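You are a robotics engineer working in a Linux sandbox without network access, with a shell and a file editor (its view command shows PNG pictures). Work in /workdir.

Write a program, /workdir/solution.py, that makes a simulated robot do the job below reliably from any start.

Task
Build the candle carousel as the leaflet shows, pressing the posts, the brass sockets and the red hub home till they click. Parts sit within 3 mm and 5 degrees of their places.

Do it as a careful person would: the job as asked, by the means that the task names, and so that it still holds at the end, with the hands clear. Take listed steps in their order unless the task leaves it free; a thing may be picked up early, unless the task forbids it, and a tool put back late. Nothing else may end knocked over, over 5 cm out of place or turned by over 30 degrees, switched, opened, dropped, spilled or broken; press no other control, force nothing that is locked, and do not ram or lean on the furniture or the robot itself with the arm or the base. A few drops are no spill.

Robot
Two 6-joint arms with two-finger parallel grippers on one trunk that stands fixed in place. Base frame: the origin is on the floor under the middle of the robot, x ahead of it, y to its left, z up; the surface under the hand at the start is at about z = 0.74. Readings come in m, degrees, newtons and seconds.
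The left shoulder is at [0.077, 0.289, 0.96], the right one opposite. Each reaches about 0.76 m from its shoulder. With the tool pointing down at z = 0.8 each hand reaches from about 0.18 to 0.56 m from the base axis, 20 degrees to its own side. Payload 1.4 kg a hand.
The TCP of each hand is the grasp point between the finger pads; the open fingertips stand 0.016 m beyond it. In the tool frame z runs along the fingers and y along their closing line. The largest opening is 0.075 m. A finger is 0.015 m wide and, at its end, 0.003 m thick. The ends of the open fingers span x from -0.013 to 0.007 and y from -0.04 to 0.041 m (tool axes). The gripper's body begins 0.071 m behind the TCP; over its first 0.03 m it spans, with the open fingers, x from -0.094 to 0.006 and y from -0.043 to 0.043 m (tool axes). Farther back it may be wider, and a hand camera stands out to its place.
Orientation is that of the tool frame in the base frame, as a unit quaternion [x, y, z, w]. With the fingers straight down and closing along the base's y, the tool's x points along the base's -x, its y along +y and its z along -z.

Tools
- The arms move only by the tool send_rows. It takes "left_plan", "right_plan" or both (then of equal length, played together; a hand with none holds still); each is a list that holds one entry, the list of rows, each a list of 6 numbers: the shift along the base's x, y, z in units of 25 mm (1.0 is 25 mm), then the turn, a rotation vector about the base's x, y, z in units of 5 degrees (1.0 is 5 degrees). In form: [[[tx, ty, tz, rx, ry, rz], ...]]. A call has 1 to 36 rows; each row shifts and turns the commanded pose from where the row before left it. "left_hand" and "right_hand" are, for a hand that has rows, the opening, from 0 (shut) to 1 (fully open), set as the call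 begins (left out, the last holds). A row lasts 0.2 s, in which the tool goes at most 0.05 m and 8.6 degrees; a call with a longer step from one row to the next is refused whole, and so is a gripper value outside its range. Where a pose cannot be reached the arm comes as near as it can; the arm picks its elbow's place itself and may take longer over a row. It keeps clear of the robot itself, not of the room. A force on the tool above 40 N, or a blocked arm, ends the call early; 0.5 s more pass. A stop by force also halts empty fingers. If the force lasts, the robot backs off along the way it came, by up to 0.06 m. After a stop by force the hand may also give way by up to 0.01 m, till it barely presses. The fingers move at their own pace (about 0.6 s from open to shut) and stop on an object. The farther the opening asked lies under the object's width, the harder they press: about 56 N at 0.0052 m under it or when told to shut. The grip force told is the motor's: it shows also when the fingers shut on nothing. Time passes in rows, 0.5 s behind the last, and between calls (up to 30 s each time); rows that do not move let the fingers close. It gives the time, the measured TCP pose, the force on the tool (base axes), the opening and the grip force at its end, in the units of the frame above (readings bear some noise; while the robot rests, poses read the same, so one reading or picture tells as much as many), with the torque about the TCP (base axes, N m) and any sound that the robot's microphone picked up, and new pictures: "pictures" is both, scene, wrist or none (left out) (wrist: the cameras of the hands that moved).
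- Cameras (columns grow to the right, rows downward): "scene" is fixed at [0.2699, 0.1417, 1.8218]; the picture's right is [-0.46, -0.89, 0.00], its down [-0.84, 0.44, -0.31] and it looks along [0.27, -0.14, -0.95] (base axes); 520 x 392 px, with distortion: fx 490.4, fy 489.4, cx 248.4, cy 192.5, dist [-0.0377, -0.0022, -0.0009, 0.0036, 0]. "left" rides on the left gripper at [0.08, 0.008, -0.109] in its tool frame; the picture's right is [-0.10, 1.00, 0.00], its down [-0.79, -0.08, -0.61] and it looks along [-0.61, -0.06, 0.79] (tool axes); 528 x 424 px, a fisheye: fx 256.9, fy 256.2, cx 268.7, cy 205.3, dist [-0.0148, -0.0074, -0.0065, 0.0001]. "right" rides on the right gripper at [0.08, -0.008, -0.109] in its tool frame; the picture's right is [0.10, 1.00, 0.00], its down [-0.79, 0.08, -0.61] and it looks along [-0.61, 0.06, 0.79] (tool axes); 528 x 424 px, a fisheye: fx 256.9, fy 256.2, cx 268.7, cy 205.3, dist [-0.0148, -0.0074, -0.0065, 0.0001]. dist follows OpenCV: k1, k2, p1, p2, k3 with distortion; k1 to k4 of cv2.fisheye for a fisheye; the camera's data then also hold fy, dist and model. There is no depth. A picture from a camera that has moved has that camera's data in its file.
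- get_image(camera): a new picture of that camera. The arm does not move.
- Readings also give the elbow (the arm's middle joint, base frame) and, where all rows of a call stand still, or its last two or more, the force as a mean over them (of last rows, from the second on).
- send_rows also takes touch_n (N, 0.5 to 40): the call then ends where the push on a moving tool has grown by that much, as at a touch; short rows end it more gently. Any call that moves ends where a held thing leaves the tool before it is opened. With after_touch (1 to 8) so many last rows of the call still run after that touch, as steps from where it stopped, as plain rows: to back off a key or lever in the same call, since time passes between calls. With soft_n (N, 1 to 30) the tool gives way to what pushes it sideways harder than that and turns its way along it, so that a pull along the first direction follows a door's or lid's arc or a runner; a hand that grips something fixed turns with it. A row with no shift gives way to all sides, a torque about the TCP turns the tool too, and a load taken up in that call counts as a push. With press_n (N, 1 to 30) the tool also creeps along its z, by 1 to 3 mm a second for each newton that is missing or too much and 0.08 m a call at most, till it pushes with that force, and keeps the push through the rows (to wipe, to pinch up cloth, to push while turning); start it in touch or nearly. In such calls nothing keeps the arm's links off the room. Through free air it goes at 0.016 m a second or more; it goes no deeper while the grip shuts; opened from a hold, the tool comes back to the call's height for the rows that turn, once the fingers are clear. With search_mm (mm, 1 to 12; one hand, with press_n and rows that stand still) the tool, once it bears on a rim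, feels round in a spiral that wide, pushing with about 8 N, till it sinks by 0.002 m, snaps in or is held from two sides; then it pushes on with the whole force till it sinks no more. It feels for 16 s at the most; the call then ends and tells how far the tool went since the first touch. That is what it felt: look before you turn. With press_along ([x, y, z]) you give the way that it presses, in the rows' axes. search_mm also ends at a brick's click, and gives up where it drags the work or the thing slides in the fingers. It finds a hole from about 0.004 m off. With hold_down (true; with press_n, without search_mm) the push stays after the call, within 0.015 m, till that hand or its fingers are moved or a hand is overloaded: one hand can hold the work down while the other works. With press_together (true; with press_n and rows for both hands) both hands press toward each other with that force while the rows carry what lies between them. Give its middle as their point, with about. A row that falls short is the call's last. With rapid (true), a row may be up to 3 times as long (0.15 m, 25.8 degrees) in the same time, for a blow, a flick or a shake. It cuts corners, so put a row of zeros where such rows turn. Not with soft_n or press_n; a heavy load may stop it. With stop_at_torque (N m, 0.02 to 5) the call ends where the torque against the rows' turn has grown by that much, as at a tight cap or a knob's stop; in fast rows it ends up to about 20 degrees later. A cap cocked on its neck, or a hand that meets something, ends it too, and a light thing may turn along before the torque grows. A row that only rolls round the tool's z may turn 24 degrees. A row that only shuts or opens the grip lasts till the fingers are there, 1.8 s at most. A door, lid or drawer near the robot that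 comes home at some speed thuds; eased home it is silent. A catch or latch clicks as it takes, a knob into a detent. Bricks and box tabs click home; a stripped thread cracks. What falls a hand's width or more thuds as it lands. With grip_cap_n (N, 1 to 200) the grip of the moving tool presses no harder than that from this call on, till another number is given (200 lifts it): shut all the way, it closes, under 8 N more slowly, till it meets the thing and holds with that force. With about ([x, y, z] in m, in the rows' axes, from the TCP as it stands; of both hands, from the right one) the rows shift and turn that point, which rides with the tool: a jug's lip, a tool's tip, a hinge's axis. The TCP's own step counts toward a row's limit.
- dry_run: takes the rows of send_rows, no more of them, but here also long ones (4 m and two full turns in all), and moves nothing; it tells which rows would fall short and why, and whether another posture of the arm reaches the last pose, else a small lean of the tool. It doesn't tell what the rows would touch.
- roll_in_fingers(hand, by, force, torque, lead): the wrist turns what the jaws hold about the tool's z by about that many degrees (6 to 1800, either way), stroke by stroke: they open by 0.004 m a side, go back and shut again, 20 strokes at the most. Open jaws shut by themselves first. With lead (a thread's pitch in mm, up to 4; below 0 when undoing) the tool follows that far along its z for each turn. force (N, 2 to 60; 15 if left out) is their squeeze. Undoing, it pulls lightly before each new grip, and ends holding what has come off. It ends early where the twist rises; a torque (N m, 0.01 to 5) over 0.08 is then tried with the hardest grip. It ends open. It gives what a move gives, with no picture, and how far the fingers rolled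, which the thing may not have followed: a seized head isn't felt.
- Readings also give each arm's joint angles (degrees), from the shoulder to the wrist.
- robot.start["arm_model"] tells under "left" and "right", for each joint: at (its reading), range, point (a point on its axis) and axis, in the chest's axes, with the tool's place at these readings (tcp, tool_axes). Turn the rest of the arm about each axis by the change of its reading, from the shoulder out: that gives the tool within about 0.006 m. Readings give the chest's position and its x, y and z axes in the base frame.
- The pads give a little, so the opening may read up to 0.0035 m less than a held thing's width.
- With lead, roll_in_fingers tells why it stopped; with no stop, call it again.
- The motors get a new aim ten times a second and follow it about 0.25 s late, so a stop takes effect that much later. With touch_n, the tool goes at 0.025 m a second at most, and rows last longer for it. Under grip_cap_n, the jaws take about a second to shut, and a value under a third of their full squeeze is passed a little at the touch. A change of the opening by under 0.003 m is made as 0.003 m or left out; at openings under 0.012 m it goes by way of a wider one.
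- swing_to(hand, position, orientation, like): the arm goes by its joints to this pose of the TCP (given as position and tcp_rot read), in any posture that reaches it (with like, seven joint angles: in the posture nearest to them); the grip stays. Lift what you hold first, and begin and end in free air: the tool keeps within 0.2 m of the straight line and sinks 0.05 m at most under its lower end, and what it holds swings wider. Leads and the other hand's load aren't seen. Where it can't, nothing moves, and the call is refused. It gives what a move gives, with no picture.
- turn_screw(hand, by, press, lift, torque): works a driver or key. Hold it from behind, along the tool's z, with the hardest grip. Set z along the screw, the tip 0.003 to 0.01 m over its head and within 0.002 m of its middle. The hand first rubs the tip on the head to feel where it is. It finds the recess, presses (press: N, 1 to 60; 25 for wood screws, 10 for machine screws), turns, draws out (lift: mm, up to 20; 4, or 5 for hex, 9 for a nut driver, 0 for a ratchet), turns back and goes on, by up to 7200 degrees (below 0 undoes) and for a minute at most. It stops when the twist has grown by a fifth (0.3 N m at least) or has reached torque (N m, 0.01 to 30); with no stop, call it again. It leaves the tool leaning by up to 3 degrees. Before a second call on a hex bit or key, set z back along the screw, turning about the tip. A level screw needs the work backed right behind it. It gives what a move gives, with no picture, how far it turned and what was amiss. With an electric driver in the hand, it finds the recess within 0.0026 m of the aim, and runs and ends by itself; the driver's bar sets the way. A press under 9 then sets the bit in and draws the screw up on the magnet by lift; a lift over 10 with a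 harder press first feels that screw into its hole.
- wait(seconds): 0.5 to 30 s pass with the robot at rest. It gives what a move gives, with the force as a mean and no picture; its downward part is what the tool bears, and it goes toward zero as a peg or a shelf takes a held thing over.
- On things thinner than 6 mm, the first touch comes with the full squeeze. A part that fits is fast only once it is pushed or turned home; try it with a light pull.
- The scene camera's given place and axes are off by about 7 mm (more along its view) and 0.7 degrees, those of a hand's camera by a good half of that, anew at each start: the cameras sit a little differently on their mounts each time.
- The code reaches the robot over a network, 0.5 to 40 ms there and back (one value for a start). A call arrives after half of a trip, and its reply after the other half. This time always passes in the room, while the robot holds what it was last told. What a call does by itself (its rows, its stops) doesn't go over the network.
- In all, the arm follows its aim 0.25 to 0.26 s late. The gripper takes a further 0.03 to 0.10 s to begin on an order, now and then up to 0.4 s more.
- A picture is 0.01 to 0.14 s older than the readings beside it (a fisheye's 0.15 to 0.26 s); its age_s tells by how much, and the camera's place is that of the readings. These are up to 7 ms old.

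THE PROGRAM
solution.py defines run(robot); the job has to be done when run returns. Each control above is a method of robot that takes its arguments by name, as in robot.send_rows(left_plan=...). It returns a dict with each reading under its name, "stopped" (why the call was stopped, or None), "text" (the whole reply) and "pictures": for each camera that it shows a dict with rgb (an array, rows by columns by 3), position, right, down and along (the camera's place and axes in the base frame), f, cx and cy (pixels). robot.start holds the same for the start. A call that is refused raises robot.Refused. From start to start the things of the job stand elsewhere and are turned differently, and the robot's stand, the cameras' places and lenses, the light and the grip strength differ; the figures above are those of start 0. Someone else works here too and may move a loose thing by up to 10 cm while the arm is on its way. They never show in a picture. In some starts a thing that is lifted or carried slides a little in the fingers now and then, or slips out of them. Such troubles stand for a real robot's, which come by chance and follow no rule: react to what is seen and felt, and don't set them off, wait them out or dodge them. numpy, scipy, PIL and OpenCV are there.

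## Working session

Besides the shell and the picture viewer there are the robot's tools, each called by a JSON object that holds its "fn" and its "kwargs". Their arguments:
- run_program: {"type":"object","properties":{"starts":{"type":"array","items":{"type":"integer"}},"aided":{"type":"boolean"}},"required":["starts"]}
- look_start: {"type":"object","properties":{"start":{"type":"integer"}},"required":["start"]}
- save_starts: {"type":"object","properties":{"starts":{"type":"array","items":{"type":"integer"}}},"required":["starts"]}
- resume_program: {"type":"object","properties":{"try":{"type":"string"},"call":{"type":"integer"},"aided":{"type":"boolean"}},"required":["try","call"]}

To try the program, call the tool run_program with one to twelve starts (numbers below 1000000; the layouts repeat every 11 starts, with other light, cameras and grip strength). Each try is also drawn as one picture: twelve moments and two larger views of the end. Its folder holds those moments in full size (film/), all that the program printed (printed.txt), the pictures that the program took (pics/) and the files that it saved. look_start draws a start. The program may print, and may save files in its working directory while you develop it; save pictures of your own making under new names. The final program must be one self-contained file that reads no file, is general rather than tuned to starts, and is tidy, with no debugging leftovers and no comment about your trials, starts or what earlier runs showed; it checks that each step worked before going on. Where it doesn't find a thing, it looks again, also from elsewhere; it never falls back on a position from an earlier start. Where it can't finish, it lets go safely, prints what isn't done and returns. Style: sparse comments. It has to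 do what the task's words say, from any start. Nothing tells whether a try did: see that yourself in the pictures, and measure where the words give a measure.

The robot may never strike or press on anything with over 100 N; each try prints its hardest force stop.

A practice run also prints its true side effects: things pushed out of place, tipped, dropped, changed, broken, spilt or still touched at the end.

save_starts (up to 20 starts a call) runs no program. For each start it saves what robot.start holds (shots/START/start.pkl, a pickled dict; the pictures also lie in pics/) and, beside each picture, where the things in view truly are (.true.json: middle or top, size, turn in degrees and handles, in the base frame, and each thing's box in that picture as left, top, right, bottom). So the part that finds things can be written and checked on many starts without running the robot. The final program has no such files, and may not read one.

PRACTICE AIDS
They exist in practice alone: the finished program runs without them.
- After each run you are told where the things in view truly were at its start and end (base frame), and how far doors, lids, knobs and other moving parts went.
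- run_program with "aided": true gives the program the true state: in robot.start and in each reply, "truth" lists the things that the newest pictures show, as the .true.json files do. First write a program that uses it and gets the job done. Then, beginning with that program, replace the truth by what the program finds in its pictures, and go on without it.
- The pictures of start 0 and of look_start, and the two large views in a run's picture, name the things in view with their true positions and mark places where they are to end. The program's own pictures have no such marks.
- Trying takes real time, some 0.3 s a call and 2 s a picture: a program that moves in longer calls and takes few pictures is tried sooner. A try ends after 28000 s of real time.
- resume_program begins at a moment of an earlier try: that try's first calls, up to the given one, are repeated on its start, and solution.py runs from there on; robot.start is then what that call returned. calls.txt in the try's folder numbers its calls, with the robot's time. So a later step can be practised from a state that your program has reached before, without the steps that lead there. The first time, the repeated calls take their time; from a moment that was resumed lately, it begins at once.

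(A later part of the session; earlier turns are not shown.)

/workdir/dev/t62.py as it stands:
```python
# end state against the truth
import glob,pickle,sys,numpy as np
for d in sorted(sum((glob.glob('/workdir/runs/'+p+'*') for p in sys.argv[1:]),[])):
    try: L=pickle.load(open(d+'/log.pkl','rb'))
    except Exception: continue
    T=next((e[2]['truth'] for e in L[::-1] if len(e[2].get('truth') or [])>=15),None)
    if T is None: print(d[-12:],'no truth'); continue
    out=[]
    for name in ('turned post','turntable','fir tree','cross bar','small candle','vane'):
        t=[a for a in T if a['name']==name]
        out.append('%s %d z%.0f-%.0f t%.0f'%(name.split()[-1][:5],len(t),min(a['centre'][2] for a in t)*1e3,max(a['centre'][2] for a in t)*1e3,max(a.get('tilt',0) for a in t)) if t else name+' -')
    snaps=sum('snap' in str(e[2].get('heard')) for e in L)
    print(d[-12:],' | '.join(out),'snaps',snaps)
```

{"fn": "run_program", "kwargs": {"starts": [134,135,136,137,138,139], "aided": true}}

```text
start 134: the program ran to its end; ended at 1459 s after 1006 calls; force stops 0; side effects: none; picture: runs/050_start134/film.png
truly, at the start (base frame, m): carousel base middle [0.538, -0.04, 0.765], turned -89.0 degrees; turntable middle [0.623, 0.176, 0.825], turned -100.0 degrees; fir tree middle [0.526, -0.251, 0.785], turned 7.0 degrees; small candle middle [0.592, -0.369, 0.782], turned 7.0 degrees; fir tree middle [0.532, -0.301, 0.785], turned 7.0 degrees; small candle middle [0.598, -0.419, 0.782], turned 7.0 degrees; fir tree middle [0.538, -0.35, 0.785], turned 7.0 degrees; small candle middle [0.604, -0.468, 0.782], turned 7.0 degrees; cross bar middle [0.367, -0.28, 0.746], turned -116.0 degrees; vane middle [0.446, 0.362, 0.766],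 turned -6.0 degrees; vane middle [0.441, 0.318, 0.766], turned -6.0 degrees; vane middle [0.436, 0.273, 0.766], turned -6.0 degrees; vane middle [0.431, 0.228, 0.766], turned -6.0 degrees; vane middle [0.426, 0.183, 0.766], turned -6.0 degrees; vane middle [0.422, 0.139, 0.766], turned -6.0 degrees; turned post middle [0.58, -0.27, 0.828], turned 7.0 degrees
truly, at the end (base frame, m): carousel base middle [0.463, -0.047, 0.765], turned -95.0 degrees; turntable middle [0.464, -0.047, 0.853], turned 80.0 degrees; fir tree middle [0.5, -0.053, 0.802], turned 140.0 degrees; small candle middle [0.595, -0.37, 0.782], turned 6.0 degrees; fir tree middle [0.44, -0.075, 0.802], turned 85.0 degrees; small candle middle [0.6, -0.42, 0.782], turned 6.0 degrees; fir tree middle [0.451, -0.012, 0.802], turned 26.0 degrees; small candle middle [0.605, -0.469, 0.782], turned 6.0 degrees; cross bar middle [0.464, -0.047, 0.9], turned -95.0 degrees; vane middle [0.446, 0.362, 0.766], turned -6.0 degrees; vane middle [0.441, 0.318, 0.766], turned -6.0 degrees; vane middle [0.436, 0.273, 0.766], turned -6.0 degrees; vane middle [0.431, 0.228, 0.766], turned -6.0 degrees; vane middle [0.426, 0.183, 0.766], turned -6.0 degrees; vane middle [0.422, 0.139, 0.766], turned -6.0 degrees; turned post middle [0.456, -0.124, 0.83], turned 27.0 degrees
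The carousel is built.
cpu 328 calls 1006

start 135: the program ran to its end; ended at 916 s after 610 calls; force stops 0; side effects: none; picture: runs/050_start135/film.png
truly, at the start (base frame, m): carousel base middle [0.492, -0.046, 0.765], turned -89.0 degrees; turntable middle [0.554, 0.153, 0.825], turned -82.0 degrees; fir tree middle [0.549, -0.215, 0.785], turned -10.0 degrees; small candle middle [0.579, -0.347, 0.782], turned -10.0 degrees; fir tree middle [0.541, -0.264, 0.785], turned -10.0 degrees; small candle middle [0.571, -0.396, 0.782], turned -10.0 degrees; fir tree middle [0.532, -0.313, 0.785], turned -10.0 degrees; small candle middle [0.563, -0.445, 0.782], turned -10.0 degrees; cross bar middle [0.396, -0.309, 0.746], turned -99.0 degrees; vane middle [0.421, 0.394, 0.766], turned -6.0 degrees; vane middle [0.416, 0.349, 0.766], turned -6.0 degrees; vane middle [0.411, 0.304, 0.766], turned -6.0 degrees; vane middle [0.406, 0.26, 0.766], turned -6.0 degrees; vane middle [0.401, 0.215, 0.766], turned -6.0 degrees; vane middle [0.396, 0.17, 0.766], turned -6.0 degrees; turned post middle [0.596, -0.248, 0.828], turned -10.0 degrees
truly, at the end (base frame, m): carousel base middle [0.461, -0.033, 0.765], turned -93.0 degrees; turntable middle [0.461, -0.033, 0.853], turned -149.0 degrees; fir tree middle [0.442, -0.001, 0.802], turned -36.0 degrees; small candle middle [0.579, -0.346, 0.782], turned -10.0 degrees; fir tree middle [0.498, -0.032, 0.802], turned -93.0 degrees; small candle middle [0.571, -0.396, 0.782], turned -10.0 degrees; fir tree middle [0.443, -0.066, 0.802], turned 4.0 degrees; small candle middle [0.562, -0.445, 0.782], turned -9.0 degrees; cross bar middle [0.461, -0.033, 0.9], turned -93.0 degrees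; vane middle [0.421, 0.394, 0.766], turned -6.0 degrees; vane middle [0.416, 0.349, 0.766], turned -6.0 degrees; vane middle [0.411, 0.304, 0.766], turned -6.0 degrees; vane middle [0.406, 0.26, 0.766], turned -6.0 degrees; vane middle [0.401, 0.215, 0.766], turned -6.0 degrees; vane middle [0.396, 0.17, 0.766], turned -6.0 degrees; turned post middle [0.456, -0.111, 0.83], turned 11.0 degrees
The carousel is built.
cpu 162 calls 610

start 136: the program ran to its end; ended at 953 s after 625 calls; force stops 0; side effects: none; picture: runs/050_start136/film.png
truly, at the start (base frame, m): carousel base middle [0.471, -0.027, 0.765], turned -90.0 degrees; turntable middle [0.576, 0.164, 0.825], turned -87.0 degrees; fir tree middle [0.565, -0.228, 0.785], turned 0.0 degrees; small candle middle [0.618, -0.352, 0.782], turned 0.0 degrees; fir tree middle [0.565, -0.278, 0.785], turned 0.0 degrees; small candle middle [0.618, -0.402, 0.782], turned 0.0 degrees; fir tree middle [0.566, -0.328, 0.785], turned 0.0 degrees; small candle middle [0.618, -0.452, 0.782], turned 0.0 degrees; cross bar middle [0.402, -0.26, 0.746], turned -110.0 degrees; vane middle [0.397, 0.414, 0.766], turned 5.0 degrees; vane middle [0.401, 0.369, 0.766], turned 5.0 degrees; vane middle [0.405, 0.324, 0.766], turned 5.0 degrees; vane middle [0.408, 0.279, 0.766], turned 5.0 degrees; vane middle [0.412, 0.235, 0.766], turned 5.0 degrees; vane middle [0.416, 0.19, 0.766], turned 5.0 degrees; turned post middle [0.617, -0.252, 0.828], turned 0.0 degrees
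truly, at the end (base frame, m): carousel base middle [0.453, -0.002, 0.765], turned -87.0 degrees; turntable middle [0.453, -0.001, 0.853], turned 85.0 degrees; fir tree middle [0.489, -0.005, 0.802], turned 149.0 degrees; small candle middle [0.617, -0.352, 0.782], turned 0.0 degrees; fir tree middle [0.431, -0.032, 0.802], turned 78.0 degrees; small candle middle [0.617, -0.402, 0.782], turned 0.0 degrees; fir tree middle [0.437, 0.032, 0.802], turned 24.0 degrees; small candle middle [0.617, -0.452, 0.782], turned 0.0 degrees; cross bar middle [0.453, -0.002, 0.9], turned -87.0 degrees; vane middle [0.397, 0.414, 0.766], turned 5.0 degrees; vane middle [0.401, 0.369, 0.766], turned 5.0 degrees; vane middle [0.405, 0.324, 0.766], turned 5.0 degrees; vane middle [0.408, 0.279, 0.766], turned 5.0 degrees; vane middle [0.412, 0.235, 0.766], turned 5.0 degrees; vane middle [0.416, 0.19, 0.766], turned 5.0 degrees; turned post middle [0.457, -0.08, 0.83], turned 24.0 degrees
The carousel is built.
cpu 151 calls 625

start 137: the program ran to its end; ended at 908 s after 608 calls; force stops 0; side effects: none; picture: runs/050_start137/film.png
truly, at the start (base frame, m): carousel base middle [0.499, -0.036, 0.765], turned -95.0 degrees; turntable middle [0.577, 0.193, 0.825], turned -90.0 degrees; fir tree middle [0.539, -0.228, 0.785], turned 2.0 degrees; small candle middle [0.595, -0.351, 0.782], turned 2.0 degrees; fir tree middle [0.541, -0.278, 0.785], turned 2.0 degrees; small candle middle [0.597, -0.401, 0.782], turned 2.0 degrees; fir tree middle [0.542, -0.328, 0.785], turned 2.0 degrees; small candle middle [0.598, -0.451, 0.782], turned 2.0 degrees; cross bar middle [0.397, -0.307, 0.746], turned -71.0 degrees; vane middle [0.455, 0.365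, 0.766], turned -28.0 degrees; vane middle [0.434, 0.326, 0.766], turned -28.0 degrees; vane middle [0.413, 0.286, 0.766], turned -28.0 degrees; vane middle [0.392, 0.246, 0.766], turned -28.0 degrees; vane middle [0.371, 0.206, 0.766], turned -28.0 degrees; vane middle [0.349, 0.167, 0.766], turned -28.0 degrees; turned post middle [0.592, -0.251, 0.828], turned 2.0 degrees
truly, at the end (base frame, m): carousel base middle [0.467, -0.014, 0.765], turned -96.0 degrees; turntable middle [0.467, -0.014, 0.853], turned 81.0 degrees; fir tree middle [0.504, -0.02, 0.802], turned 123.0 degrees; small candle middle [0.595, -0.351, 0.781], turned 2.0 degrees; fir tree middle [0.444, -0.043, 0.802], turned 88.0 degrees; small candle middle [0.596, -0.401, 0.781], turned 2.0 degrees; fir tree middle [0.453, 0.021, 0.802], turned 25.0 degrees; small candle middle [0.598, -0.451, 0.781], turned 2.0 degrees; cross bar middle [0.467, -0.014, 0.9], turned 84.0 degrees; vane middle [0.455, 0.365, 0.766], turned -28.0 degrees; vane middle [0.434, 0.326, 0.766], turned -28.0 degrees; vane middle [0.413, 0.286, 0.766], turned -28.0 degrees; vane middle [0.392, 0.246, 0.766], turned -28.0 degrees; vane middle [0.371, 0.206, 0.766], turned -28.0 degrees; vane middle [0.349, 0.167, 0.766], turned -28.0 degrees; turned post middle [0.458, -0.092, 0.83], turned 23.0 degrees
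The carousel is built.
cpu 132 calls 608

start 138: the program ran to its end; ended at 1100 s after 761 calls; force stops 0; side effects: none; picture: runs/050_start138/film.png
truly, at the start (base frame, m): carousel base middle [0.464, -0.04, 0.765], turned -84.0 degrees; turntable middle [0.586, 0.194, 0.825], turned -92.0 degrees; fir tree middle [0.517, -0.234, 0.785], turned 8.0 degrees; small candle middle [0.585, -0.351, 0.782], turned 8.0 degrees; fir tree middle [0.523, -0.284, 0.785], turned 8.0 degrees; small candle middle [0.592, -0.401, 0.782], turned 8.0 degrees; fir tree middle [0.53, -0.333, 0.785], turned 8.0 degrees; small candle middle [0.598, -0.45, 0.782], turned 8.0 degrees; cross bar middle [0.397, -0.315, 0.746], turned -78.0 degrees; vane middle [0.388, 0.38, 0.766], turned 6.0 degrees; vane middle [0.393, 0.336, 0.766], turned 6.0 degrees; vane middle [0.398, 0.291, 0.766], turned 6.0 degrees; vane middle [0.403, 0.246, 0.766], turned 6.0 degrees; vane middle [0.409, 0.201, 0.766], turned 6.0 degrees; vane middle [0.414, 0.157, 0.766], turned 6.0 degrees; turned post middle [0.571, -0.252, 0.828], turned 8.0 degrees
truly, at the end (base frame, m): carousel base middle [0.462, -0.023, 0.765], turned -82.0 degrees; turntable middle [0.463, -0.023, 0.853], turned 100.0 degrees; fir tree middle [0.499, -0.017, 0.802], turned -180.0 degrees; small candle middle [0.585, -0.351, 0.782], turned 8.0 degrees; fir tree middle [0.45, -0.058, 0.802], turned 115.0 degrees; small candle middle [0.592, -0.401, 0.782], turned 8.0 degrees; fir tree middle [0.439, 0.005, 0.802], turned 41.0 degrees; small candle middle [0.598, -0.45, 0.782], turned 8.0 degrees; cross bar middle [0.463, -0.023, 0.9], turned 98.0 degrees; vane middle [0.388, 0.38, 0.766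], turned 6.0 degrees; vane middle [0.393, 0.336, 0.766], turned 6.0 degrees; vane middle [0.398, 0.291, 0.766], turned 6.0 degrees; vane middle [0.403, 0.246, 0.766], turned 6.0 degrees; vane middle [0.409, 0.201, 0.766], turned 6.0 degrees; vane middle [0.414, 0.157, 0.766], turned 6.0 degrees; turned post middle [0.473, -0.1, 0.83], turned 28.0 degrees
The carousel is built.
cpu 174 calls 761

start 139: the program ran to its end; ended at 1123 s after 739 calls; force stops 0; side effects: none; picture: runs/050_start139/film.png
truly, at the start (base frame, m): carousel base middle [0.493, -0.041, 0.765], turned -95.0 degrees; turntable middle [0.595, 0.155, 0.825], turned -90.0 degrees; fir tree middle [0.559, -0.237, 0.785], turned -9.0 degrees; small candle middle [0.592, -0.369, 0.782], turned -9.0 degrees; fir tree middle [0.551, -0.287, 0.785], turned -9.0 degrees; small candle middle [0.584, -0.418, 0.782], turned -9.0 degrees; fir tree middle [0.544, -0.336, 0.785], turned -9.0 degrees; small candle middle [0.577, -0.468, 0.782], turned -9.0 degrees; cross bar middle [0.365, -0.303, 0.746], turned -75.0 degrees; vane middle [0.481, 0.386, 0.766], turned -6.0 degrees; vane middle [0.477, 0.341, 0.766], turned -6.0 degrees; vane middle [0.472, 0.297, 0.766], turned -6.0 degrees; vane middle [0.468, 0.252, 0.766], turned -6.0 degrees; vane middle [0.463, 0.207, 0.766], turned -6.0 degrees; vane middle [0.458, 0.162, 0.766], turned -6.0 degrees; turned post middle [0.606, -0.27, 0.828], turned -9.0 degrees
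truly, at the end (base frame, m): carousel base middle [0.464, -0.023, 0.765], turned -99.0 degrees; turntable middle [0.464, -0.023, 0.853], turned -153.0 degrees; fir tree middle [0.448, 0.01, 0.802], turned -73.0 degrees; small candle middle [0.591, -0.369, 0.782], turned -9.0 degrees; fir tree middle [0.501, -0.025, 0.802], turned -110.0 degrees; small candle middle [0.584, -0.418, 0.782], turned -9.0 degrees; fir tree middle [0.445, -0.054, 0.802], turned 26.0 degrees; small candle middle [0.577, -0.468, 0.782], turned -9.0 degrees; cross bar middle [0.464, -0.023, 0.9], turned 81.0 degrees; vane middle [0.481, 0.386, 0.766], turned -6.0 degrees; vane middle [0.477, 0.341, 0.766], turned -6.0 degrees; vane middle [0.472, 0.297, 0.766], turned -6.0 degrees; vane middle [0.468, 0.252, 0.766], turned -6.0 degrees; vane middle [0.463, 0.207, 0.766], turned -6.0 degrees; vane middle [0.458, 0.162, 0.766], turned -6.0 degrees; turned post middle [0.452, -0.1, 0.83], turned 16.0 degrees
The carousel is built.
cpu 218 calls 739
```

```bash
cd /workdir; for d in runs/050_*; do echo == $d; grep -E "TROUBLE|STEP" $d/notes.txt | cut -c1-150 | awk '/STEP 7/{f=1} f||/TROUBLE/'; done; cd dev; export OMP_NUM_THREADS=1; python3 t62.py 050 2>&1 | tail -30
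```

```text
== runs/050_start134
405 STEP 7 socket cpu 105 wall 676
433 TROUBLE the socket has slid to the fingertips insert pass_gate line_up
533 TROUBLE the socket does not go in put_down insert pass_gate
627 TROUBLE the socket does not go in put_down insert pass_gate
706 TROUBLE the socket does not go in put_down insert pass_gate
777 STEP 8 socket cpu 257 wall 1285
813 TROUBLE the socket has slid to the fingertips insert pass_gate line_up
887 TROUBLE the socket does not go in put_down insert pass_gate
== runs/050_start135
359 STEP 7 socket cpu 97 wall 601
387 TROUBLE the socket has slid to the fingertips insert pass_gate line_up
479 STEP 8 socket cpu 126 wall 796
510 TROUBLE the socket has slid to the fingertips insert pass_gate line_up
== runs/050_start136
385 STEP 7 socket cpu 95 wall 636
420 TROUBLE the socket has slid to the fingertips insert pass_gate line_up
493 STEP 8 socket cpu 118 wall 806
525 TROUBLE the socket has slid to the fingertips insert pass_gate line_up
== runs/050_start137
380 STEP 7 socket cpu 79 wall 606
408 TROUBLE the socket has slid to the fingertips insert pass_gate line_up
480 STEP 8 socket cpu 99 wall 766
525 TROUBLE the socket has slid to the fingertips insert pass_gate line_up
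== runs/050_start138
431 STEP 7 socket cpu 95 wall 683
463 TROUBLE the socket has slid to the fingertips insert pass_gate line_up
544 STEP 8 socket cpu 122 wall 866
582 TROUBLE the socket has slid to the fingertips insert pass_gate line_up
656 TROUBLE the socket does not go in put_down insert pass_gate
== runs/050_start139
407 STEP 7 socket cpu 134 wall 731
435 TROUBLE the socket has slid to the fingertips insert pass_gate line_up
518 STEP 8 socket cpu 158 wall 902
549 TROUBLE the socket has slid to the fingertips insert pass_gate line_up
630 TROUBLE the socket does not go in put_down insert pass_gate
050_start134 post 1 z830-830 t0 | turnt 1 z853-853 t0 | tree 3 z802-802 t0 | bar 1 z900-900 t0 | candl 3 z782-782 t0 | vane 6 z766-766 t2 snaps 4
050_start135 post 1 z830-830 t0 | turnt 1 z853-853 t0 | tree 3 z802-802 t0 | bar 1 z900-900 t0 | candl 3 z782-782 t0 | vane 6 z766-766 t2 snaps 4
050_start136 post 1 z830-830 t0 | turnt 1 z853-853 t0 | tree 3 z802-802 t0 | bar 1 z900-900 t0 | candl 3 z782-782 t0 | vane 6 z766-766 t2 snaps 4
050_start137 post 1 z830-830 t0 | turnt 1 z853-853 t0 | tree 3 z802-802 t0 | bar 1 z900-900 t0 | candl 3 z781-781 t0 | vane 6 z766-766 t2 snaps 4
050_start138 post 1 z830-830 t0 | turnt 1 z853-853 t0 | tree 3 z802-802 t0 | bar 1 z900-900 t0 | candl 3 z782-782 t0 | vane 6 z766-766 t2 snaps 4
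050_start139 post 1 z830-830 t0 | turnt 1 z853-853 t0 | tree 3 z802-802 t0 | bar 1 z900-900 t0 | candl 3 z782-782 t0 | vane 6 z766-766 t2 snaps 4
```

```bash
cd /workdir; awk '$1>=430 && $1<=535' runs/050_start134/notes.txt | grep -vE "^[0-9]+ (look|fit|route|go|watch)" | cut -c1-170 | head -90; echo; awk '$1>=582 && $1<=660' runs/050_start138/notes.txt | grep -E "aligned|dip|pushed|wiggle|seated|placed|TROUBLE|aim" | cut -c1-170 | head -50
```

```text
430   fit right base:0.90/72 turn:0.65/269 bar:0.70/53 post:0.69/51 post:0.58/63 tree:0.91/74 tree:0.91/68 tree:0.77/27 s3.4
430   fit right sock:0.78/78 s0.8
432   fit right base:0.82/73 turn:0.61/255 bar:0.91/22 post:0.73/26 post:0.66/59 tree:0.88/80 tree:0.91/71 tree:0.78/27 s2.4
432   fit right sock:0.79/105 s1.4
433   fit left base:0.86/55 turn:0.76/118 bar:0.63/31 post:0.82/66 post:0.90/33 tree:0.85/29 tree:0.16/1 tree:0.49/7 s1.8
433   fit left sock:0.78/45 s3.5
433 TROUBLE the socket has slid to the fingertips insert pass_gate line_up
436   fit right sock:0.77/96 s1.7
437   fit scene base:0.91/95 turn:0.61/73 bar:0.74/91 post:0.83/8 post:0.81/5 tree:0.18/4 tree:0.90/16 tree:0.78/15 s2.2
437   fit scene tray:0.85/44 cand:0.92/9 cand:0.92/10 cand:0.92/9 sock:0.85/21 sock:0.85/20 s0.7
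437   fit scene rack:0.81/45 vane:0.88/1 vane:0.90/17 vane:0.88/34 vane:0.89/34 s2.4
437   fit scene hub:0.90/75 s0.2
438   fit left base:0.78/59 turn:0.76/118 bar:0.61/29 post:0.83/66 post:0.90/33 tree:0.84/25 tree:0.17/1 tree:0.50/6 s3.3
438   fit left tray:0.28/24 sock:0.18/2 sock:0.26/0 s1.0
438   fit left tray:0.26/26 sock:0.23/1 sock:0.26/0 s0.8
438   fit left tray:0.34/23 sock:0.12/6 sock:0.07/6 s2.0
439   fit right base:0.82/75 turn:0.60/253 bar:0.90/22 post:0.74/26 post:0.82/60 tree:0.91/78 tree:0.91/72 tree:0.80/26 s3.7
439   fit right rack:0.70/16 vane:0.79/13 vane:0.64/11 vane:0.79/5 vane:0.73/2 vane:0.64/5 vane:0.43/6 s1.3
439   fit right hub:0.87/17 s0.8
439 withdraw [16.7 -6.5 35.8]
440 aim [14.0] -0.665
440 aim [16.2] -0.665
440 outlook left 1.08 1
441   fit right sock:0.77/80 s1.1
441 carried 1.06 0.77
443   fit right sock:0.78/75 s1.4
443 carried 2.43 0.784
445   fit right sock:0.76/74 s1.0
445 carried 1.61 0.757
446   fit right tray:0.91/100 cand:0.91/43 cand:0.85/20 cand:0.89/36 sock:0.80/72 sock:0.81/63 s2.1
446   fit right sock:0.75/75 s0.7
448   fit right tray:0.90/99 cand:0.91/30 cand:0.92/16 cand:0.89/38 sock:0.84/77 sock:0.79/56 s0.9
448   fit right sock:0.77/105 s1.4
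449   fit left tray:0.24/36 cand:0.85/10 cand:0.86/5 cand:0.92/9 sock:0.61/3 sock:0.83/1 s1.0
449   fit left cand:0.86/11 cand:0.86/5 cand:0.91/8 sock:0.58/3 sock:0.83/1 s0.6
449   fit left tray:0.25/35 cand:0.86/10 cand:0.85/5 cand:0.92/8 sock:0.61/3 sock:0.84/2 s0.4
449   fit left cand:0.86/10 cand:0.85/5 cand:0.92/9 sock:0.62/3 sock:0.83/2 s0.4
449   fit left tray:0.23/36 cand:0.86/11 cand:0.86/5 cand:0.91/8 sock:0.58/3 sock:0.86/1 s0.4
449   fit left cand:0.87/10 cand:0.86/5 cand:0.91/8 sock:0.49/4 sock:0.83/2 s0.5
449   fit left sock:0.54/11 s0.7
449 hover [-2.2 -0.9 -5.3 -0.2 0.2 0.1] 1.41
452   fit right tray:0.90/98 cand:0.92/32 cand:0.87/17 cand:0.90/37 sock:0.81/77 sock:0.76/57 s2.6
452   fit right sock:0.84/105 s1.8
452 hover [-3.2 0.7 -4.9 -0.1 -0.3 0.3] 1.26
455   fit right tray:0.91/100 cand:0.91/31 cand:0.92/17 cand:0.89/38 sock:0.80/73 sock:0.83/52 s2.2
455   fit right sock:0.82/107 s1.0
456   fit left tray:0.22/35 cand:0.85/9 cand:0.85/5 cand:0.92/9 sock:0.33/3 sock:0.51/1 s0.7
456   fit left cand:0.87/10 cand:0.86/5 cand:0.91/8 sock:0.24/3 sock:0.52/2 s0.3
456   fit left tray:0.21/34 cand:0.85/9 cand:0.86/5 cand:0.91/7 sock:0.29/3 sock:0.81/1 s0.7
456   fit left cand:0.88/10 cand:0.87/5 cand:0.91/7 sock:0.22/3 sock:0.72/1 s0.3
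456   fit left tray:0.23/36 cand:0.86/10 cand:0.86/5 cand:0.91/7 sock:0.31/3 sock:0.83/1 s0.4
456   fit left cand:0.87/10 cand:0.86/5 cand:0.91/8 sock:0.25/3 sock:0.64/1 s0.4
456   fit left sock:0.44/13 s1.6
456   fit left sock:0.50/10 s1.5
456   fit left sock:0.60/10 s0.9
456   fit left sock:0.72/10 s1.1
456   fit left sock:0.57/12 s1.5
456   fit left sock:0.63/11 s2.3
456   fit left sock:0.46/13 s2.3
456   fit left sock:0.43/10 s2.8
456   fit left sock:0.41/18 s3.2
456   fit left sock:0.31/12 s1.2
456   fit left sock:0.37/20 s3.8
456 hover [-0.4 0.0 -4.1 -0.3 -1.2 0.2] 1.4
462   fit right tray:0.91/99 cand:0.91/32 cand:0.89/17 cand:0.90/37 sock:0.79/76 sock:0.78/54 s1.8
462   fit right sock:0.81/108 s1.2
462 hover [-3.1 0.3 -4.8 -0.1 -0.4 0.2] 1.18
464   fit right tray:0.91/100 cand:0.91/32 cand:0.92/17 cand:0.89/38 sock:0.83/73 sock:0.79/52 s1.6
464   fit right sock:0.82/106 s0.8
465   fit left tray:0.23/35 cand:0.87/9 cand:0.87/4 cand:0.91/8 sock:0.43/3 sock:0.66/2 s0.7
465   fit left cand:0.87/9 cand:0.86/5 cand:0.91/8 sock:0.33/3 sock:0.65/2 s0.3
465   fit left tray:0.23/34 cand:0.86/9 cand:0.87/4 cand:0.92/9 sock:0.48/3 sock:0.55/2 s0.5
465   fit left cand:0.86/9 cand:0.87/4 cand:0.92/8 sock:0.44/3 sock:0.48/2 s0.2
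465   fit left tray:0.22/36 cand:0.86/10 cand:0.88/4 cand:0.91/7 sock:0.36/3 sock:0.81/2 s0.5
465   fit left cand:0.86/10 cand:0.87/5 cand:0.91/7 sock:0.32/3 sock:0.78/2 s0.7
465   fit left sock:0.50/15 s1.7
465   fit left sock:0.58/12 s1.7
465   fit left sock:0.61/9 s0.4
465   fit left sock:0.69/11 s1.0
465   fit left sock:0.57/12 s1.6
465   fit left sock:0.61/11 s2.1
465   fit left sock:0.62/11 s2.4
465   fit left sock:0.40/9 s2.8
465   fit left sock:0.47/20 s3.2
465   fit left sock:0.25/15 s1.6
465   fit left sock:0.36/10 s2.2
465 hover [-0.6 0.2 -4.2 -0.3 -1.2 0.3] 1.2
466 aligned [0.1 0.0 0.7 -0.3 -1.5 0.3] -4.5
467 dip [0.8 -0.2 3.1 -0.4 -1.7 0.3]
470   fit right tray:0.90/98 cand:0.91/28 cand:0.92/17 cand:0.89/38 sock:0.81/72 sock:0.76/52 s0.7

582 TROUBLE the socket has slid to the fingertips insert pass_gate line_up
589 aim [7.8] -0.813
589 aim [16.8] -0.813
607 aligned [-0.42 0.06 0.70 0.30 -0.53 0.20] -7.13
608 dip [0.3 0.1 1.7 0.3 -0.7 0.2]
614 aligned [-0.34 -0.28 0.70 0.31 -0.50 0.21] -4.68
615 dip [0.7 -0.4 2.6 0.3 -0.7 0.2]
622 aligned [-0.00 0.81 0.70 0.34 -0.73 0.45] -6.12
623 dip [0.5 0.7 2.2 0.3 -0.8 0.4]
636 aligned [-0.36 -0.76 0.70 -0.08 -0.08 -0.03] -5.59
637 dip [0.1 -0.8 2.1 -0.1 -0.2 -0.0]
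643 aligned [1.28 0.47 0.70 -0.13 -0.97 0.27] -7.71
644 dip [2.1 0.2 2.7 -0.2 -1.2 0.3]
650 aligned [-0.61 0.93 0.70 0.06 -0.32 0.22] -6.76
651 dip [0.5 0.7 2.6 0.0 -0.5 0.2]
654 aligned [0.4 -1.5 0.7 -0.3 -0.8 -0.3] -4.58
655 dip [0.3 -1.5 2.3 -0.3 -0.8 -0.3]
656 TROUBLE the socket does not go in put_down insert pass_gate
```

```bash
cd /workdir; grep -n "socket" src/20_parts.py src/30_world.py src/60_bench.py | cut -c1-200; sed -n '/^class Kind/,/^KINDS/p;/^KINDS/,/^}/p' src/*.py | head -70; grep -n "def overhang" -A12 src/*.py
```

```text
src/20_parts.py:9:               'tree': [(-26, y, 20) for y in (125, 75, 25)], 'socket': [(-26, y, 20) for y in (-25, -75, -125)]}
src/20_parts.py:40:        'socket': [Lathe('brass', [(2.8, -10.6), (3.75, -9.3), (3.75, 0)]),
src/60_bench.py:23:    'socket': Kind('right', 20.8, [(0, 0, 18, 0)], -10.6, [10.6], [(1, 0, 0.2), (1, 0, -1), UP, -UP], press=True),
class Kind:
    """How a part is gripped and fitted, in mm.

    `grips` lie on its middle line, and the pads stay `back` from them. `gates` are the heights over its seat at which
    it enters a hole, `rests` the directions in its own frame that may point down when it lies loose."""

    def __init__(self, side, width, grips, tip, gates, rests=(), press=False, turns=None, lever=0, back=0):
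        self.side, self.width, self.grips, self.tip = side, width * MM, grips, tip * MM
        self.gates, self.depth, self.rests = np.array(gates) * MM, gates[0] * MM, rests
        self.press, self.turns, self.lever, self.back = press, turns, lever * MM, back * MM
        self.opening = min(self.width + 0.016, FULL_WIDTH)


KINDS = {
KINDS = {
    'pin': Kind('right', 5, [(0, 0, 17, 0)], 0, [0]),
    'post': Kind('right', 15, [(0, 0, z, 0) for z in (75, 90)], -13.3, [13.3], [(1, 0, 0)], press=True),
    'turntable': Kind('left', 7, [(0, 0, z, 0) for z in (80, 95, 110)], 0, [23], [-UP, (1, 0, 0.31)]),
    'tree': Kind('right', 23.8, [(0, 0, 14.5, 0)], -7.5, [7.5], [(1, 0, 0.16)]),
    'bar': Kind('right', 26, [(0, y, 6, 90) for y in (-26, -11)], 0, [44, 16.2], [-UP, (1, 0, 0)],
                turns=(0, 180), lever=78, back=6.5),
    'socket': Kind('right', 20.8, [(0, 0, 18, 0)], -10.6, [10.6], [(1, 0, 0.2), (1, 0, -1), UP, -UP], press=True),
    'candle': Kind('right', 14, [(0, 0, z, 0) for z in (40, 50)], 0, [15], [(1, 0, 0), -UP]),
    'hub': Kind('left', 58, [(0, 0, 13, 0)], 0, [16], [-UP, UP, (1, 0, 0)], press=True),
    'vane': Kind('left', 10, [(x, 0, 6, 0) for x in (25, 19)], -17, [17],
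                 [(0.18, 0.63, -0.75), (0.1, -0.62, 0.77), (-0.14, 0.99, -0.06)], turns=(0,), lever=15, back=6.5),
}
src/60_bench.py:42:def overhang(part, grips):
src/60_bench.py-43-    """How far the pads' middle lies over the part's top. A push squeezes out a part that is held by the fingertips."""
src/60_bench.py-44-    return apply(grips, PAD[None])[..., 0, 2] - part.corners()[:, 2].max()
src/60_bench.py-45-
src/60_bench.py-46-
src/60_bench.py-47-def note(*words):
src/60_bench.py-48-    pass
src/60_bench.py-49-
src/60_bench.py-50-
src/60_bench.py-51-class Bench:
src/60_bench.py-52-    """The arms, the cameras and the kit, and the looking that keeps them known."""
src/60_bench.py-53-
src/60_bench.py-54-    def __init__(self, robot):
```

```bash
cd /workdir; for r in 134 135 136 137 138 139; do echo == $r; awk '/STEP 7/{f=1} f' runs/050_start$r/notes.txt | grep -E " (dip|wiggle|pushed|down|seated|placed|TROUBLE|STEP|width)" | cut -c1-110 | awk '{ if ($2=="dip"||$2=="wiggle"||$2=="pushed"||$2=="down"||$2=="seated") printf "%s:%s:%s ", $1,substr($2,1,3),$5; else print "\n   " $0 }' | grep -v '^$'; done; sed -n '/def dip/,/def push/p' src/50_arm.py
```

```text
== 134
   405 STEP 7 socket cpu 105 wall 676
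   420 width 0.0193
   433 TROUBLE the socket has slid to the fingertips insert pass_gate line_up
467:dip:3.1 483:dip:2.3 493:dip:2.6 500:dip:1.6 511:dip:3.3 521:dip:2.5 532:dip:3.0 
   533 TROUBLE the socket does not go in put_down insert pass_gate
561:dip:2.6 570:dip:2.8 580:dip:2.3 592:dip:1.8 608:dip:3.0 617:dip:2.6 626:dip:2.8 
   627 TROUBLE the socket does not go in put_down insert pass_gate
656:dip:2.7 662:dip:1.9 673:dip:2.6 682:dip:2.8 689:dip:2.9 696:dip:2.8 705:dip:1.7 
   706 TROUBLE the socket does not go in put_down insert pass_gate
   748 width 0.0193
771:dip:3.0 772:pus:9.3 772:dow:-1.3 772:sea:-1.3 
   777 placed socket [1.3 -0.1 0.4 1.2 -4.7 0.0] 0.826 [553.0 -58.2 762.8]
   777 STEP 8 socket cpu 257 wall 1285
   796 width 0.0191
   813 TROUBLE the socket has slid to the fingertips insert pass_gate line_up
833:dip:2.5 840:dip:2.8 847:dip:3.2 858:dip:3.3 866:dip:2.8 874:dip:3.2 886:dip:3.3 
   887 TROUBLE the socket does not go in put_down insert pass_gate
910:dip:3.4 920:dip:3.0 929:dip:3.2 945:dip:3.6 946:dow:1.41 946:sea:1.41 
   951 placed socket [1.00 -0.60 -0.47 -0.14 -0.85 0.00] 0.793 [543.4 -405.4 758.9]
   963 width 0.0191
987:dip:2.1 988:wig:2.6 989:pus:5.7 989:dow:-4.9 991:sea:-1.4 
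   996 placed socket [0.43 0.23 0.75 1.02 -0.34 0.01] 0.72 [420.0 28.6 764.1]
== 135
   359 STEP 7 socket cpu 97 wall 601
   373 width 0.019
   387 TROUBLE the socket has slid to the fingertips insert pass_gate line_up
420:dip:4.1 421:dow:1.35 421:sea:1.35 
   426 placed socket [0.4 0.4 1.0 0.5 -3.3 0.0] 0.775 [522.0 -362.8 760.0]
   439 width 0.019
472:dip:2.9 473:wig:3.2 474:pus:9.3 474:dow:-1.3 474:sea:-1.3 
   479 placed socket [1.1 0.0 0.3 1.1 -3.0 0.0] 0.778 [550.2 -38.3 762.2]
   479 STEP 8 socket cpu 126 wall 796
   493 width 0.019
   510 TROUBLE the socket has slid to the fingertips insert pass_gate line_up
538:dip:3.0 549:dip:4.2 550:dow:0.42 550:sea:0.42 
   555 placed socket [0.74 0.61 0.18 -0.53 0.37 -0.00] 0.794 [522.5 -362.3 759.2]
   572 width 0.019
591:dip:1.9 592:wig:2.3 593:pus:4.3 593:dow:-6.3 595:sea:-1.6 
   600 placed socket [0.08 0.07 0.79 -0.44 1.32 -0.00] 0.831 [412.6 43.0 763.0]
== 136
   385 STEP 7 socket cpu 95 wall 636
   404 width 0.0191
   420 TROUBLE the socket has slid to the fingertips insert pass_gate line_up
446:dip:6.0 447:dow:-0.52 447:sea:-0.52 
   452 placed socket [0.18 -0.06 0.58 0.91 -0.16 0.01] 0.834 [565.9 -377.1 759.9]
   465 width 0.0194
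486:dip:2.4 487:wig:3.6 487:dow:-7.0 488:sea:-1.5 
   493 placed socket [0.26 -0.37 0.62 -0.07 0.68 -0.00] 0.838 [542.7 3.8 762.1]
   493 STEP 8 socket cpu 118 wall 806
   509 width 0.0194
   525 TROUBLE the socket has slid to the fingertips insert pass_gate line_up
546:dip:2.4 555:dip:5.4 556:dow:-0.59 556:sea:-0.59 
   560 placed socket [-0.1 -0.2 0.9 0.7 -1.5 0.0] 0.814 [565.5 -377.8 760.2]
   577 width 0.0189
607:dip:1.38 608:wig:2.9 609:pus:5.8 609:dow:-4.8 611:sea:-0.96 
   616 placed socket [-0.20 0.01 0.63 0.47 -0.95 0.00] 0.837 [396.9 69.0 762.4]
== 137
   380 STEP 7 socket cpu 79 wall 606
   393 width 0.0192
   408 TROUBLE the socket has slid to the fingertips insert pass_gate line_up
435:dip:5.7 436:dow:0.19 436:sea:0.19 
   440 placed socket [0.58 0.14 0.39 0.06 -0.19 0.00] 0.83 [542.4 -381.6 760.0]
   452 width 0.0194
473:dip:1.8 474:wig:3.5 474:dow:-7.1 475:sea:-0.39 
   480 placed socket [-0.03 -0.35 0.43 -0.05 0.30 -0.00] 0.812 [555.5 -26.8 761.9]
   480 STEP 8 socket cpu 99 wall 766
   499 width 0
   508 width 0.0192
   525 TROUBLE the socket has slid to the fingertips insert pass_gate line_up
545:dip:5.2 546:dow:-0.57 546:sea:-0.57 
   550 placed socket [-0.06 -0.12 0.78 0.16 -0.14 0.00] 0.816 [541.7 -382.2 760.9]
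   563 width 0.0194
591:dip:1.01 592:wig:3.1 593:pus:10.3 593:dow:-0.33 593:sea:-0.33 
   598 placed socket [-0.22 0.23 0.62 0.76 -0.45 0.00] 0.851 [422.0 62.8 762.6]
== 138
   431 STEP 7 socket cpu 95 wall 683
   448 width 0.0192
   463 TROUBLE the socket has slid to the fingertips insert pass_gate line_up
485:dip:3.4 493:dip:3.5 494:dow:0.10 494:sea:0.10 
   498 placed socket [0.48 -0.08 0.04 0.04 -1.29 0.01] 0.788 [535.6 -384.7 757.9]
   509 width 0.0192
537:dip:2.5 538:wig:3.6 538:dow:-7.0 539:sea:-1.35 
   544 placed socket [0.16 -0.36 0.73 1.03 0.38 -0.01] 0.793 [553.3 -12.7 762.9]
   544 STEP 8 socket cpu 122 wall 866
   564 width 0.0192
   582 TROUBLE the socket has slid to the fingertips insert pass_gate line_up
608:dip:1.7 615:dip:2.6 623:dip:2.2 637:dip:2.1 644:dip:2.7 651:dip:2.6 655:dip:2.3 
   656 TROUBLE the socket does not go in put_down insert pass_gate
686:dip:3.5 695:dip:5.1 696:dow:0.14 696:sea:0.14 
   701 placed socket [0.29 -0.31 0.79 0.21 -0.48 0.00] 0.731 [536.2 -385.9 758.7]
   721 width 0.0192
743:dip:2.6 744:wig:2.6 745:pus:5.3 745:dow:-5.3 747:sea:-0.61 
   752 placed socket [0.15 -0.08 0.74 0.00 -0.28 0.00] 0.794 [402.5 40.5 763.4]
== 139
   407 STEP 7 socket cpu 134 wall 731
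   423 width 0.0189
   435 TROUBLE the socket has slid to the fingertips insert pass_gate line_up
462:dip:2.7 467:dip:4.6 468:dow:-0.17 468:sea:-0.17 
   473 placed socket [0.4 0.1 1.0 0.3 -2.9 -0.0] 0.715 [535.1 -382.8 760.7]
   485 width 0.0191
511:dip:1.8 512:wig:3.4 513:pus:9.9 513:dow:-0.66 513:sea:-0.66 
   518 placed socket [0.32 -0.09 0.44 0.61 -1.13 0.01] 0.835 [551.4 -34.6 761.8]
   518 STEP 8 socket cpu 158 wall 902
   532 width 0.0191
   549 TROUBLE the socket has slid to the fingertips insert pass_gate line_up
573:dip:3.1 585:dip:3.3 593:dip:2.7 601:dip:2.8 613:dip:1.4 622:dip:2.5 629:dip:2.7 
   630 TROUBLE the socket does not go in put_down insert pass_gate
649:dip:2.4 660:dip:2.2 667:dip:2.4 673:dip:2.6 679:dip:4.3 680:dow:-0.05 680:sea:-0.05 
   685 placed socket [0.4 -0.5 0.7 -0.4 -2.3 -0.0] 0.782 [535.1 -384.4 760.6]
   698 width 0.0191
722:dip:2.5 723:wig:3.8 723:dow:-6.8 724:sea:-0.82 
   729 placed socket [0.57 0.11 0.43 0.35 -0.11 0.00] 0.755 [423.3 61.2 762.7]
    def dip(self, point, depth):
        """Lowers a point by the shoulder alone; the other joints stick, so that it keeps to its line."""
        angles = depth / -self.rates(point)[2, 1] * np.r_[0, eased(depth / 0.012), 1]
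        self.send(self.idle(self.q) + np.outer(self.friction(self.q)[1] + 0.3 * DEG + angles, SHOULDER))

    def wiggle(self, point, down=4.0, sideways=1.5):
        """Bears down lightly while pushing round in a circle, to work a peg off a rim and into its hole."""
        friction, rates = self.friction(self.q), self.rates(point)
        lead = self.give(rates, -down * UP) + friction * SHOULDER
        rows = [0.5 * lead * SHOULDER, lead * [1, 1, 0.5, 0.3, 0.3, 0.3], lead]
        for angle in np.arange(1, 13) * 55 * DEG:
            push = self.give(rates, sideways * np.array([np.cos(angle), np.sin(angle), 0]))
            rows.append(lead + push + np.clip(3 * push, -friction, friction) * [0, 0, 0, 1, 1, 0])
        self.send(self.idle(self.q) + np.array(rows + [lead, 0.5 * lead, 0.3 * friction * SHOULDER]))

    def push(self, point, force):
```

```bash
cd /workdir/dev; rm -rf /tmp/src_050; cp -r ../src /tmp/src_050; python3 final.py /workdir/solution.py; cp /workdir/solution.py /tmp/final_v2.py; cd ..; wc solution.py; python3 -m py_compile solution.py; grep -nE "note\(|truth|open\(|pickle|print\(" solution.py; awk 'length>120' solution.py | wc -l; diff /tmp/final_v1.py solution.py
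```

```text
unused def run
2388 lines; longest 120 over 130: []
  2387  15436 125209 solution.py
2384:        print('Gave up:', trouble)
2387:    print('Not fitted: ' + ', '.join(undone) if undone else 'The carousel is built.')
0
1830a1831,1832
>                 if press and not self.firm(part):
>                     raise Trouble(f'the {part.kind} has slid to the fingertips')
1870,1871d1871
<                 if press and not self.firm(part):
<                     break
1902,1904c1902
<             # A part that has slid to the fingertips would be squeezed out by a push; it is gripped anew in its hole.
<             if self.firm(part) or not press:
<                 bring_home()
---
>             bring_home()
1911c1909
<         if press and arm.clicked or entered and self.firm(part) and short < 2 * MM:
---
>         if press and arm.clicked or entered and short < 2 * MM:
2072a2071,2073
> ATTEMPTS = 20
> 
> 
2086c2087
<         self.fitted = set()
---
>         self.fitted, self.leniency = set(), 0
2243c2244
<             k = k[merit[k] > max(min(merit.max(), 4 * MM) - 3 * MM, -3 * MM)]
---
>             k = k[merit[k] > max(min(merit.max(), 4 * MM) - 3 * MM, -3 * MM - self.leniency)]
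2270c2271
<         if room < -5 * MM:
---
>         if room < -5 * MM - self.leniency:
2327c2328,2330
<         for attempts_left in range(9, -1, -1):
---
>         """Tries an action again and again, making do with a little less room for the fingers each time."""
>         for attempt in range(ATTEMPTS):
>             self.leniency = min(attempt, 7) * MM
2329c2332
<                 if attempts_left < 9:
---
>                 if attempt:
2333c2336
<                 if not attempts_left or isinstance(trouble, Lost):
---
>                 if attempt + 1 == ATTEMPTS or isinstance(trouble, Lost):
```

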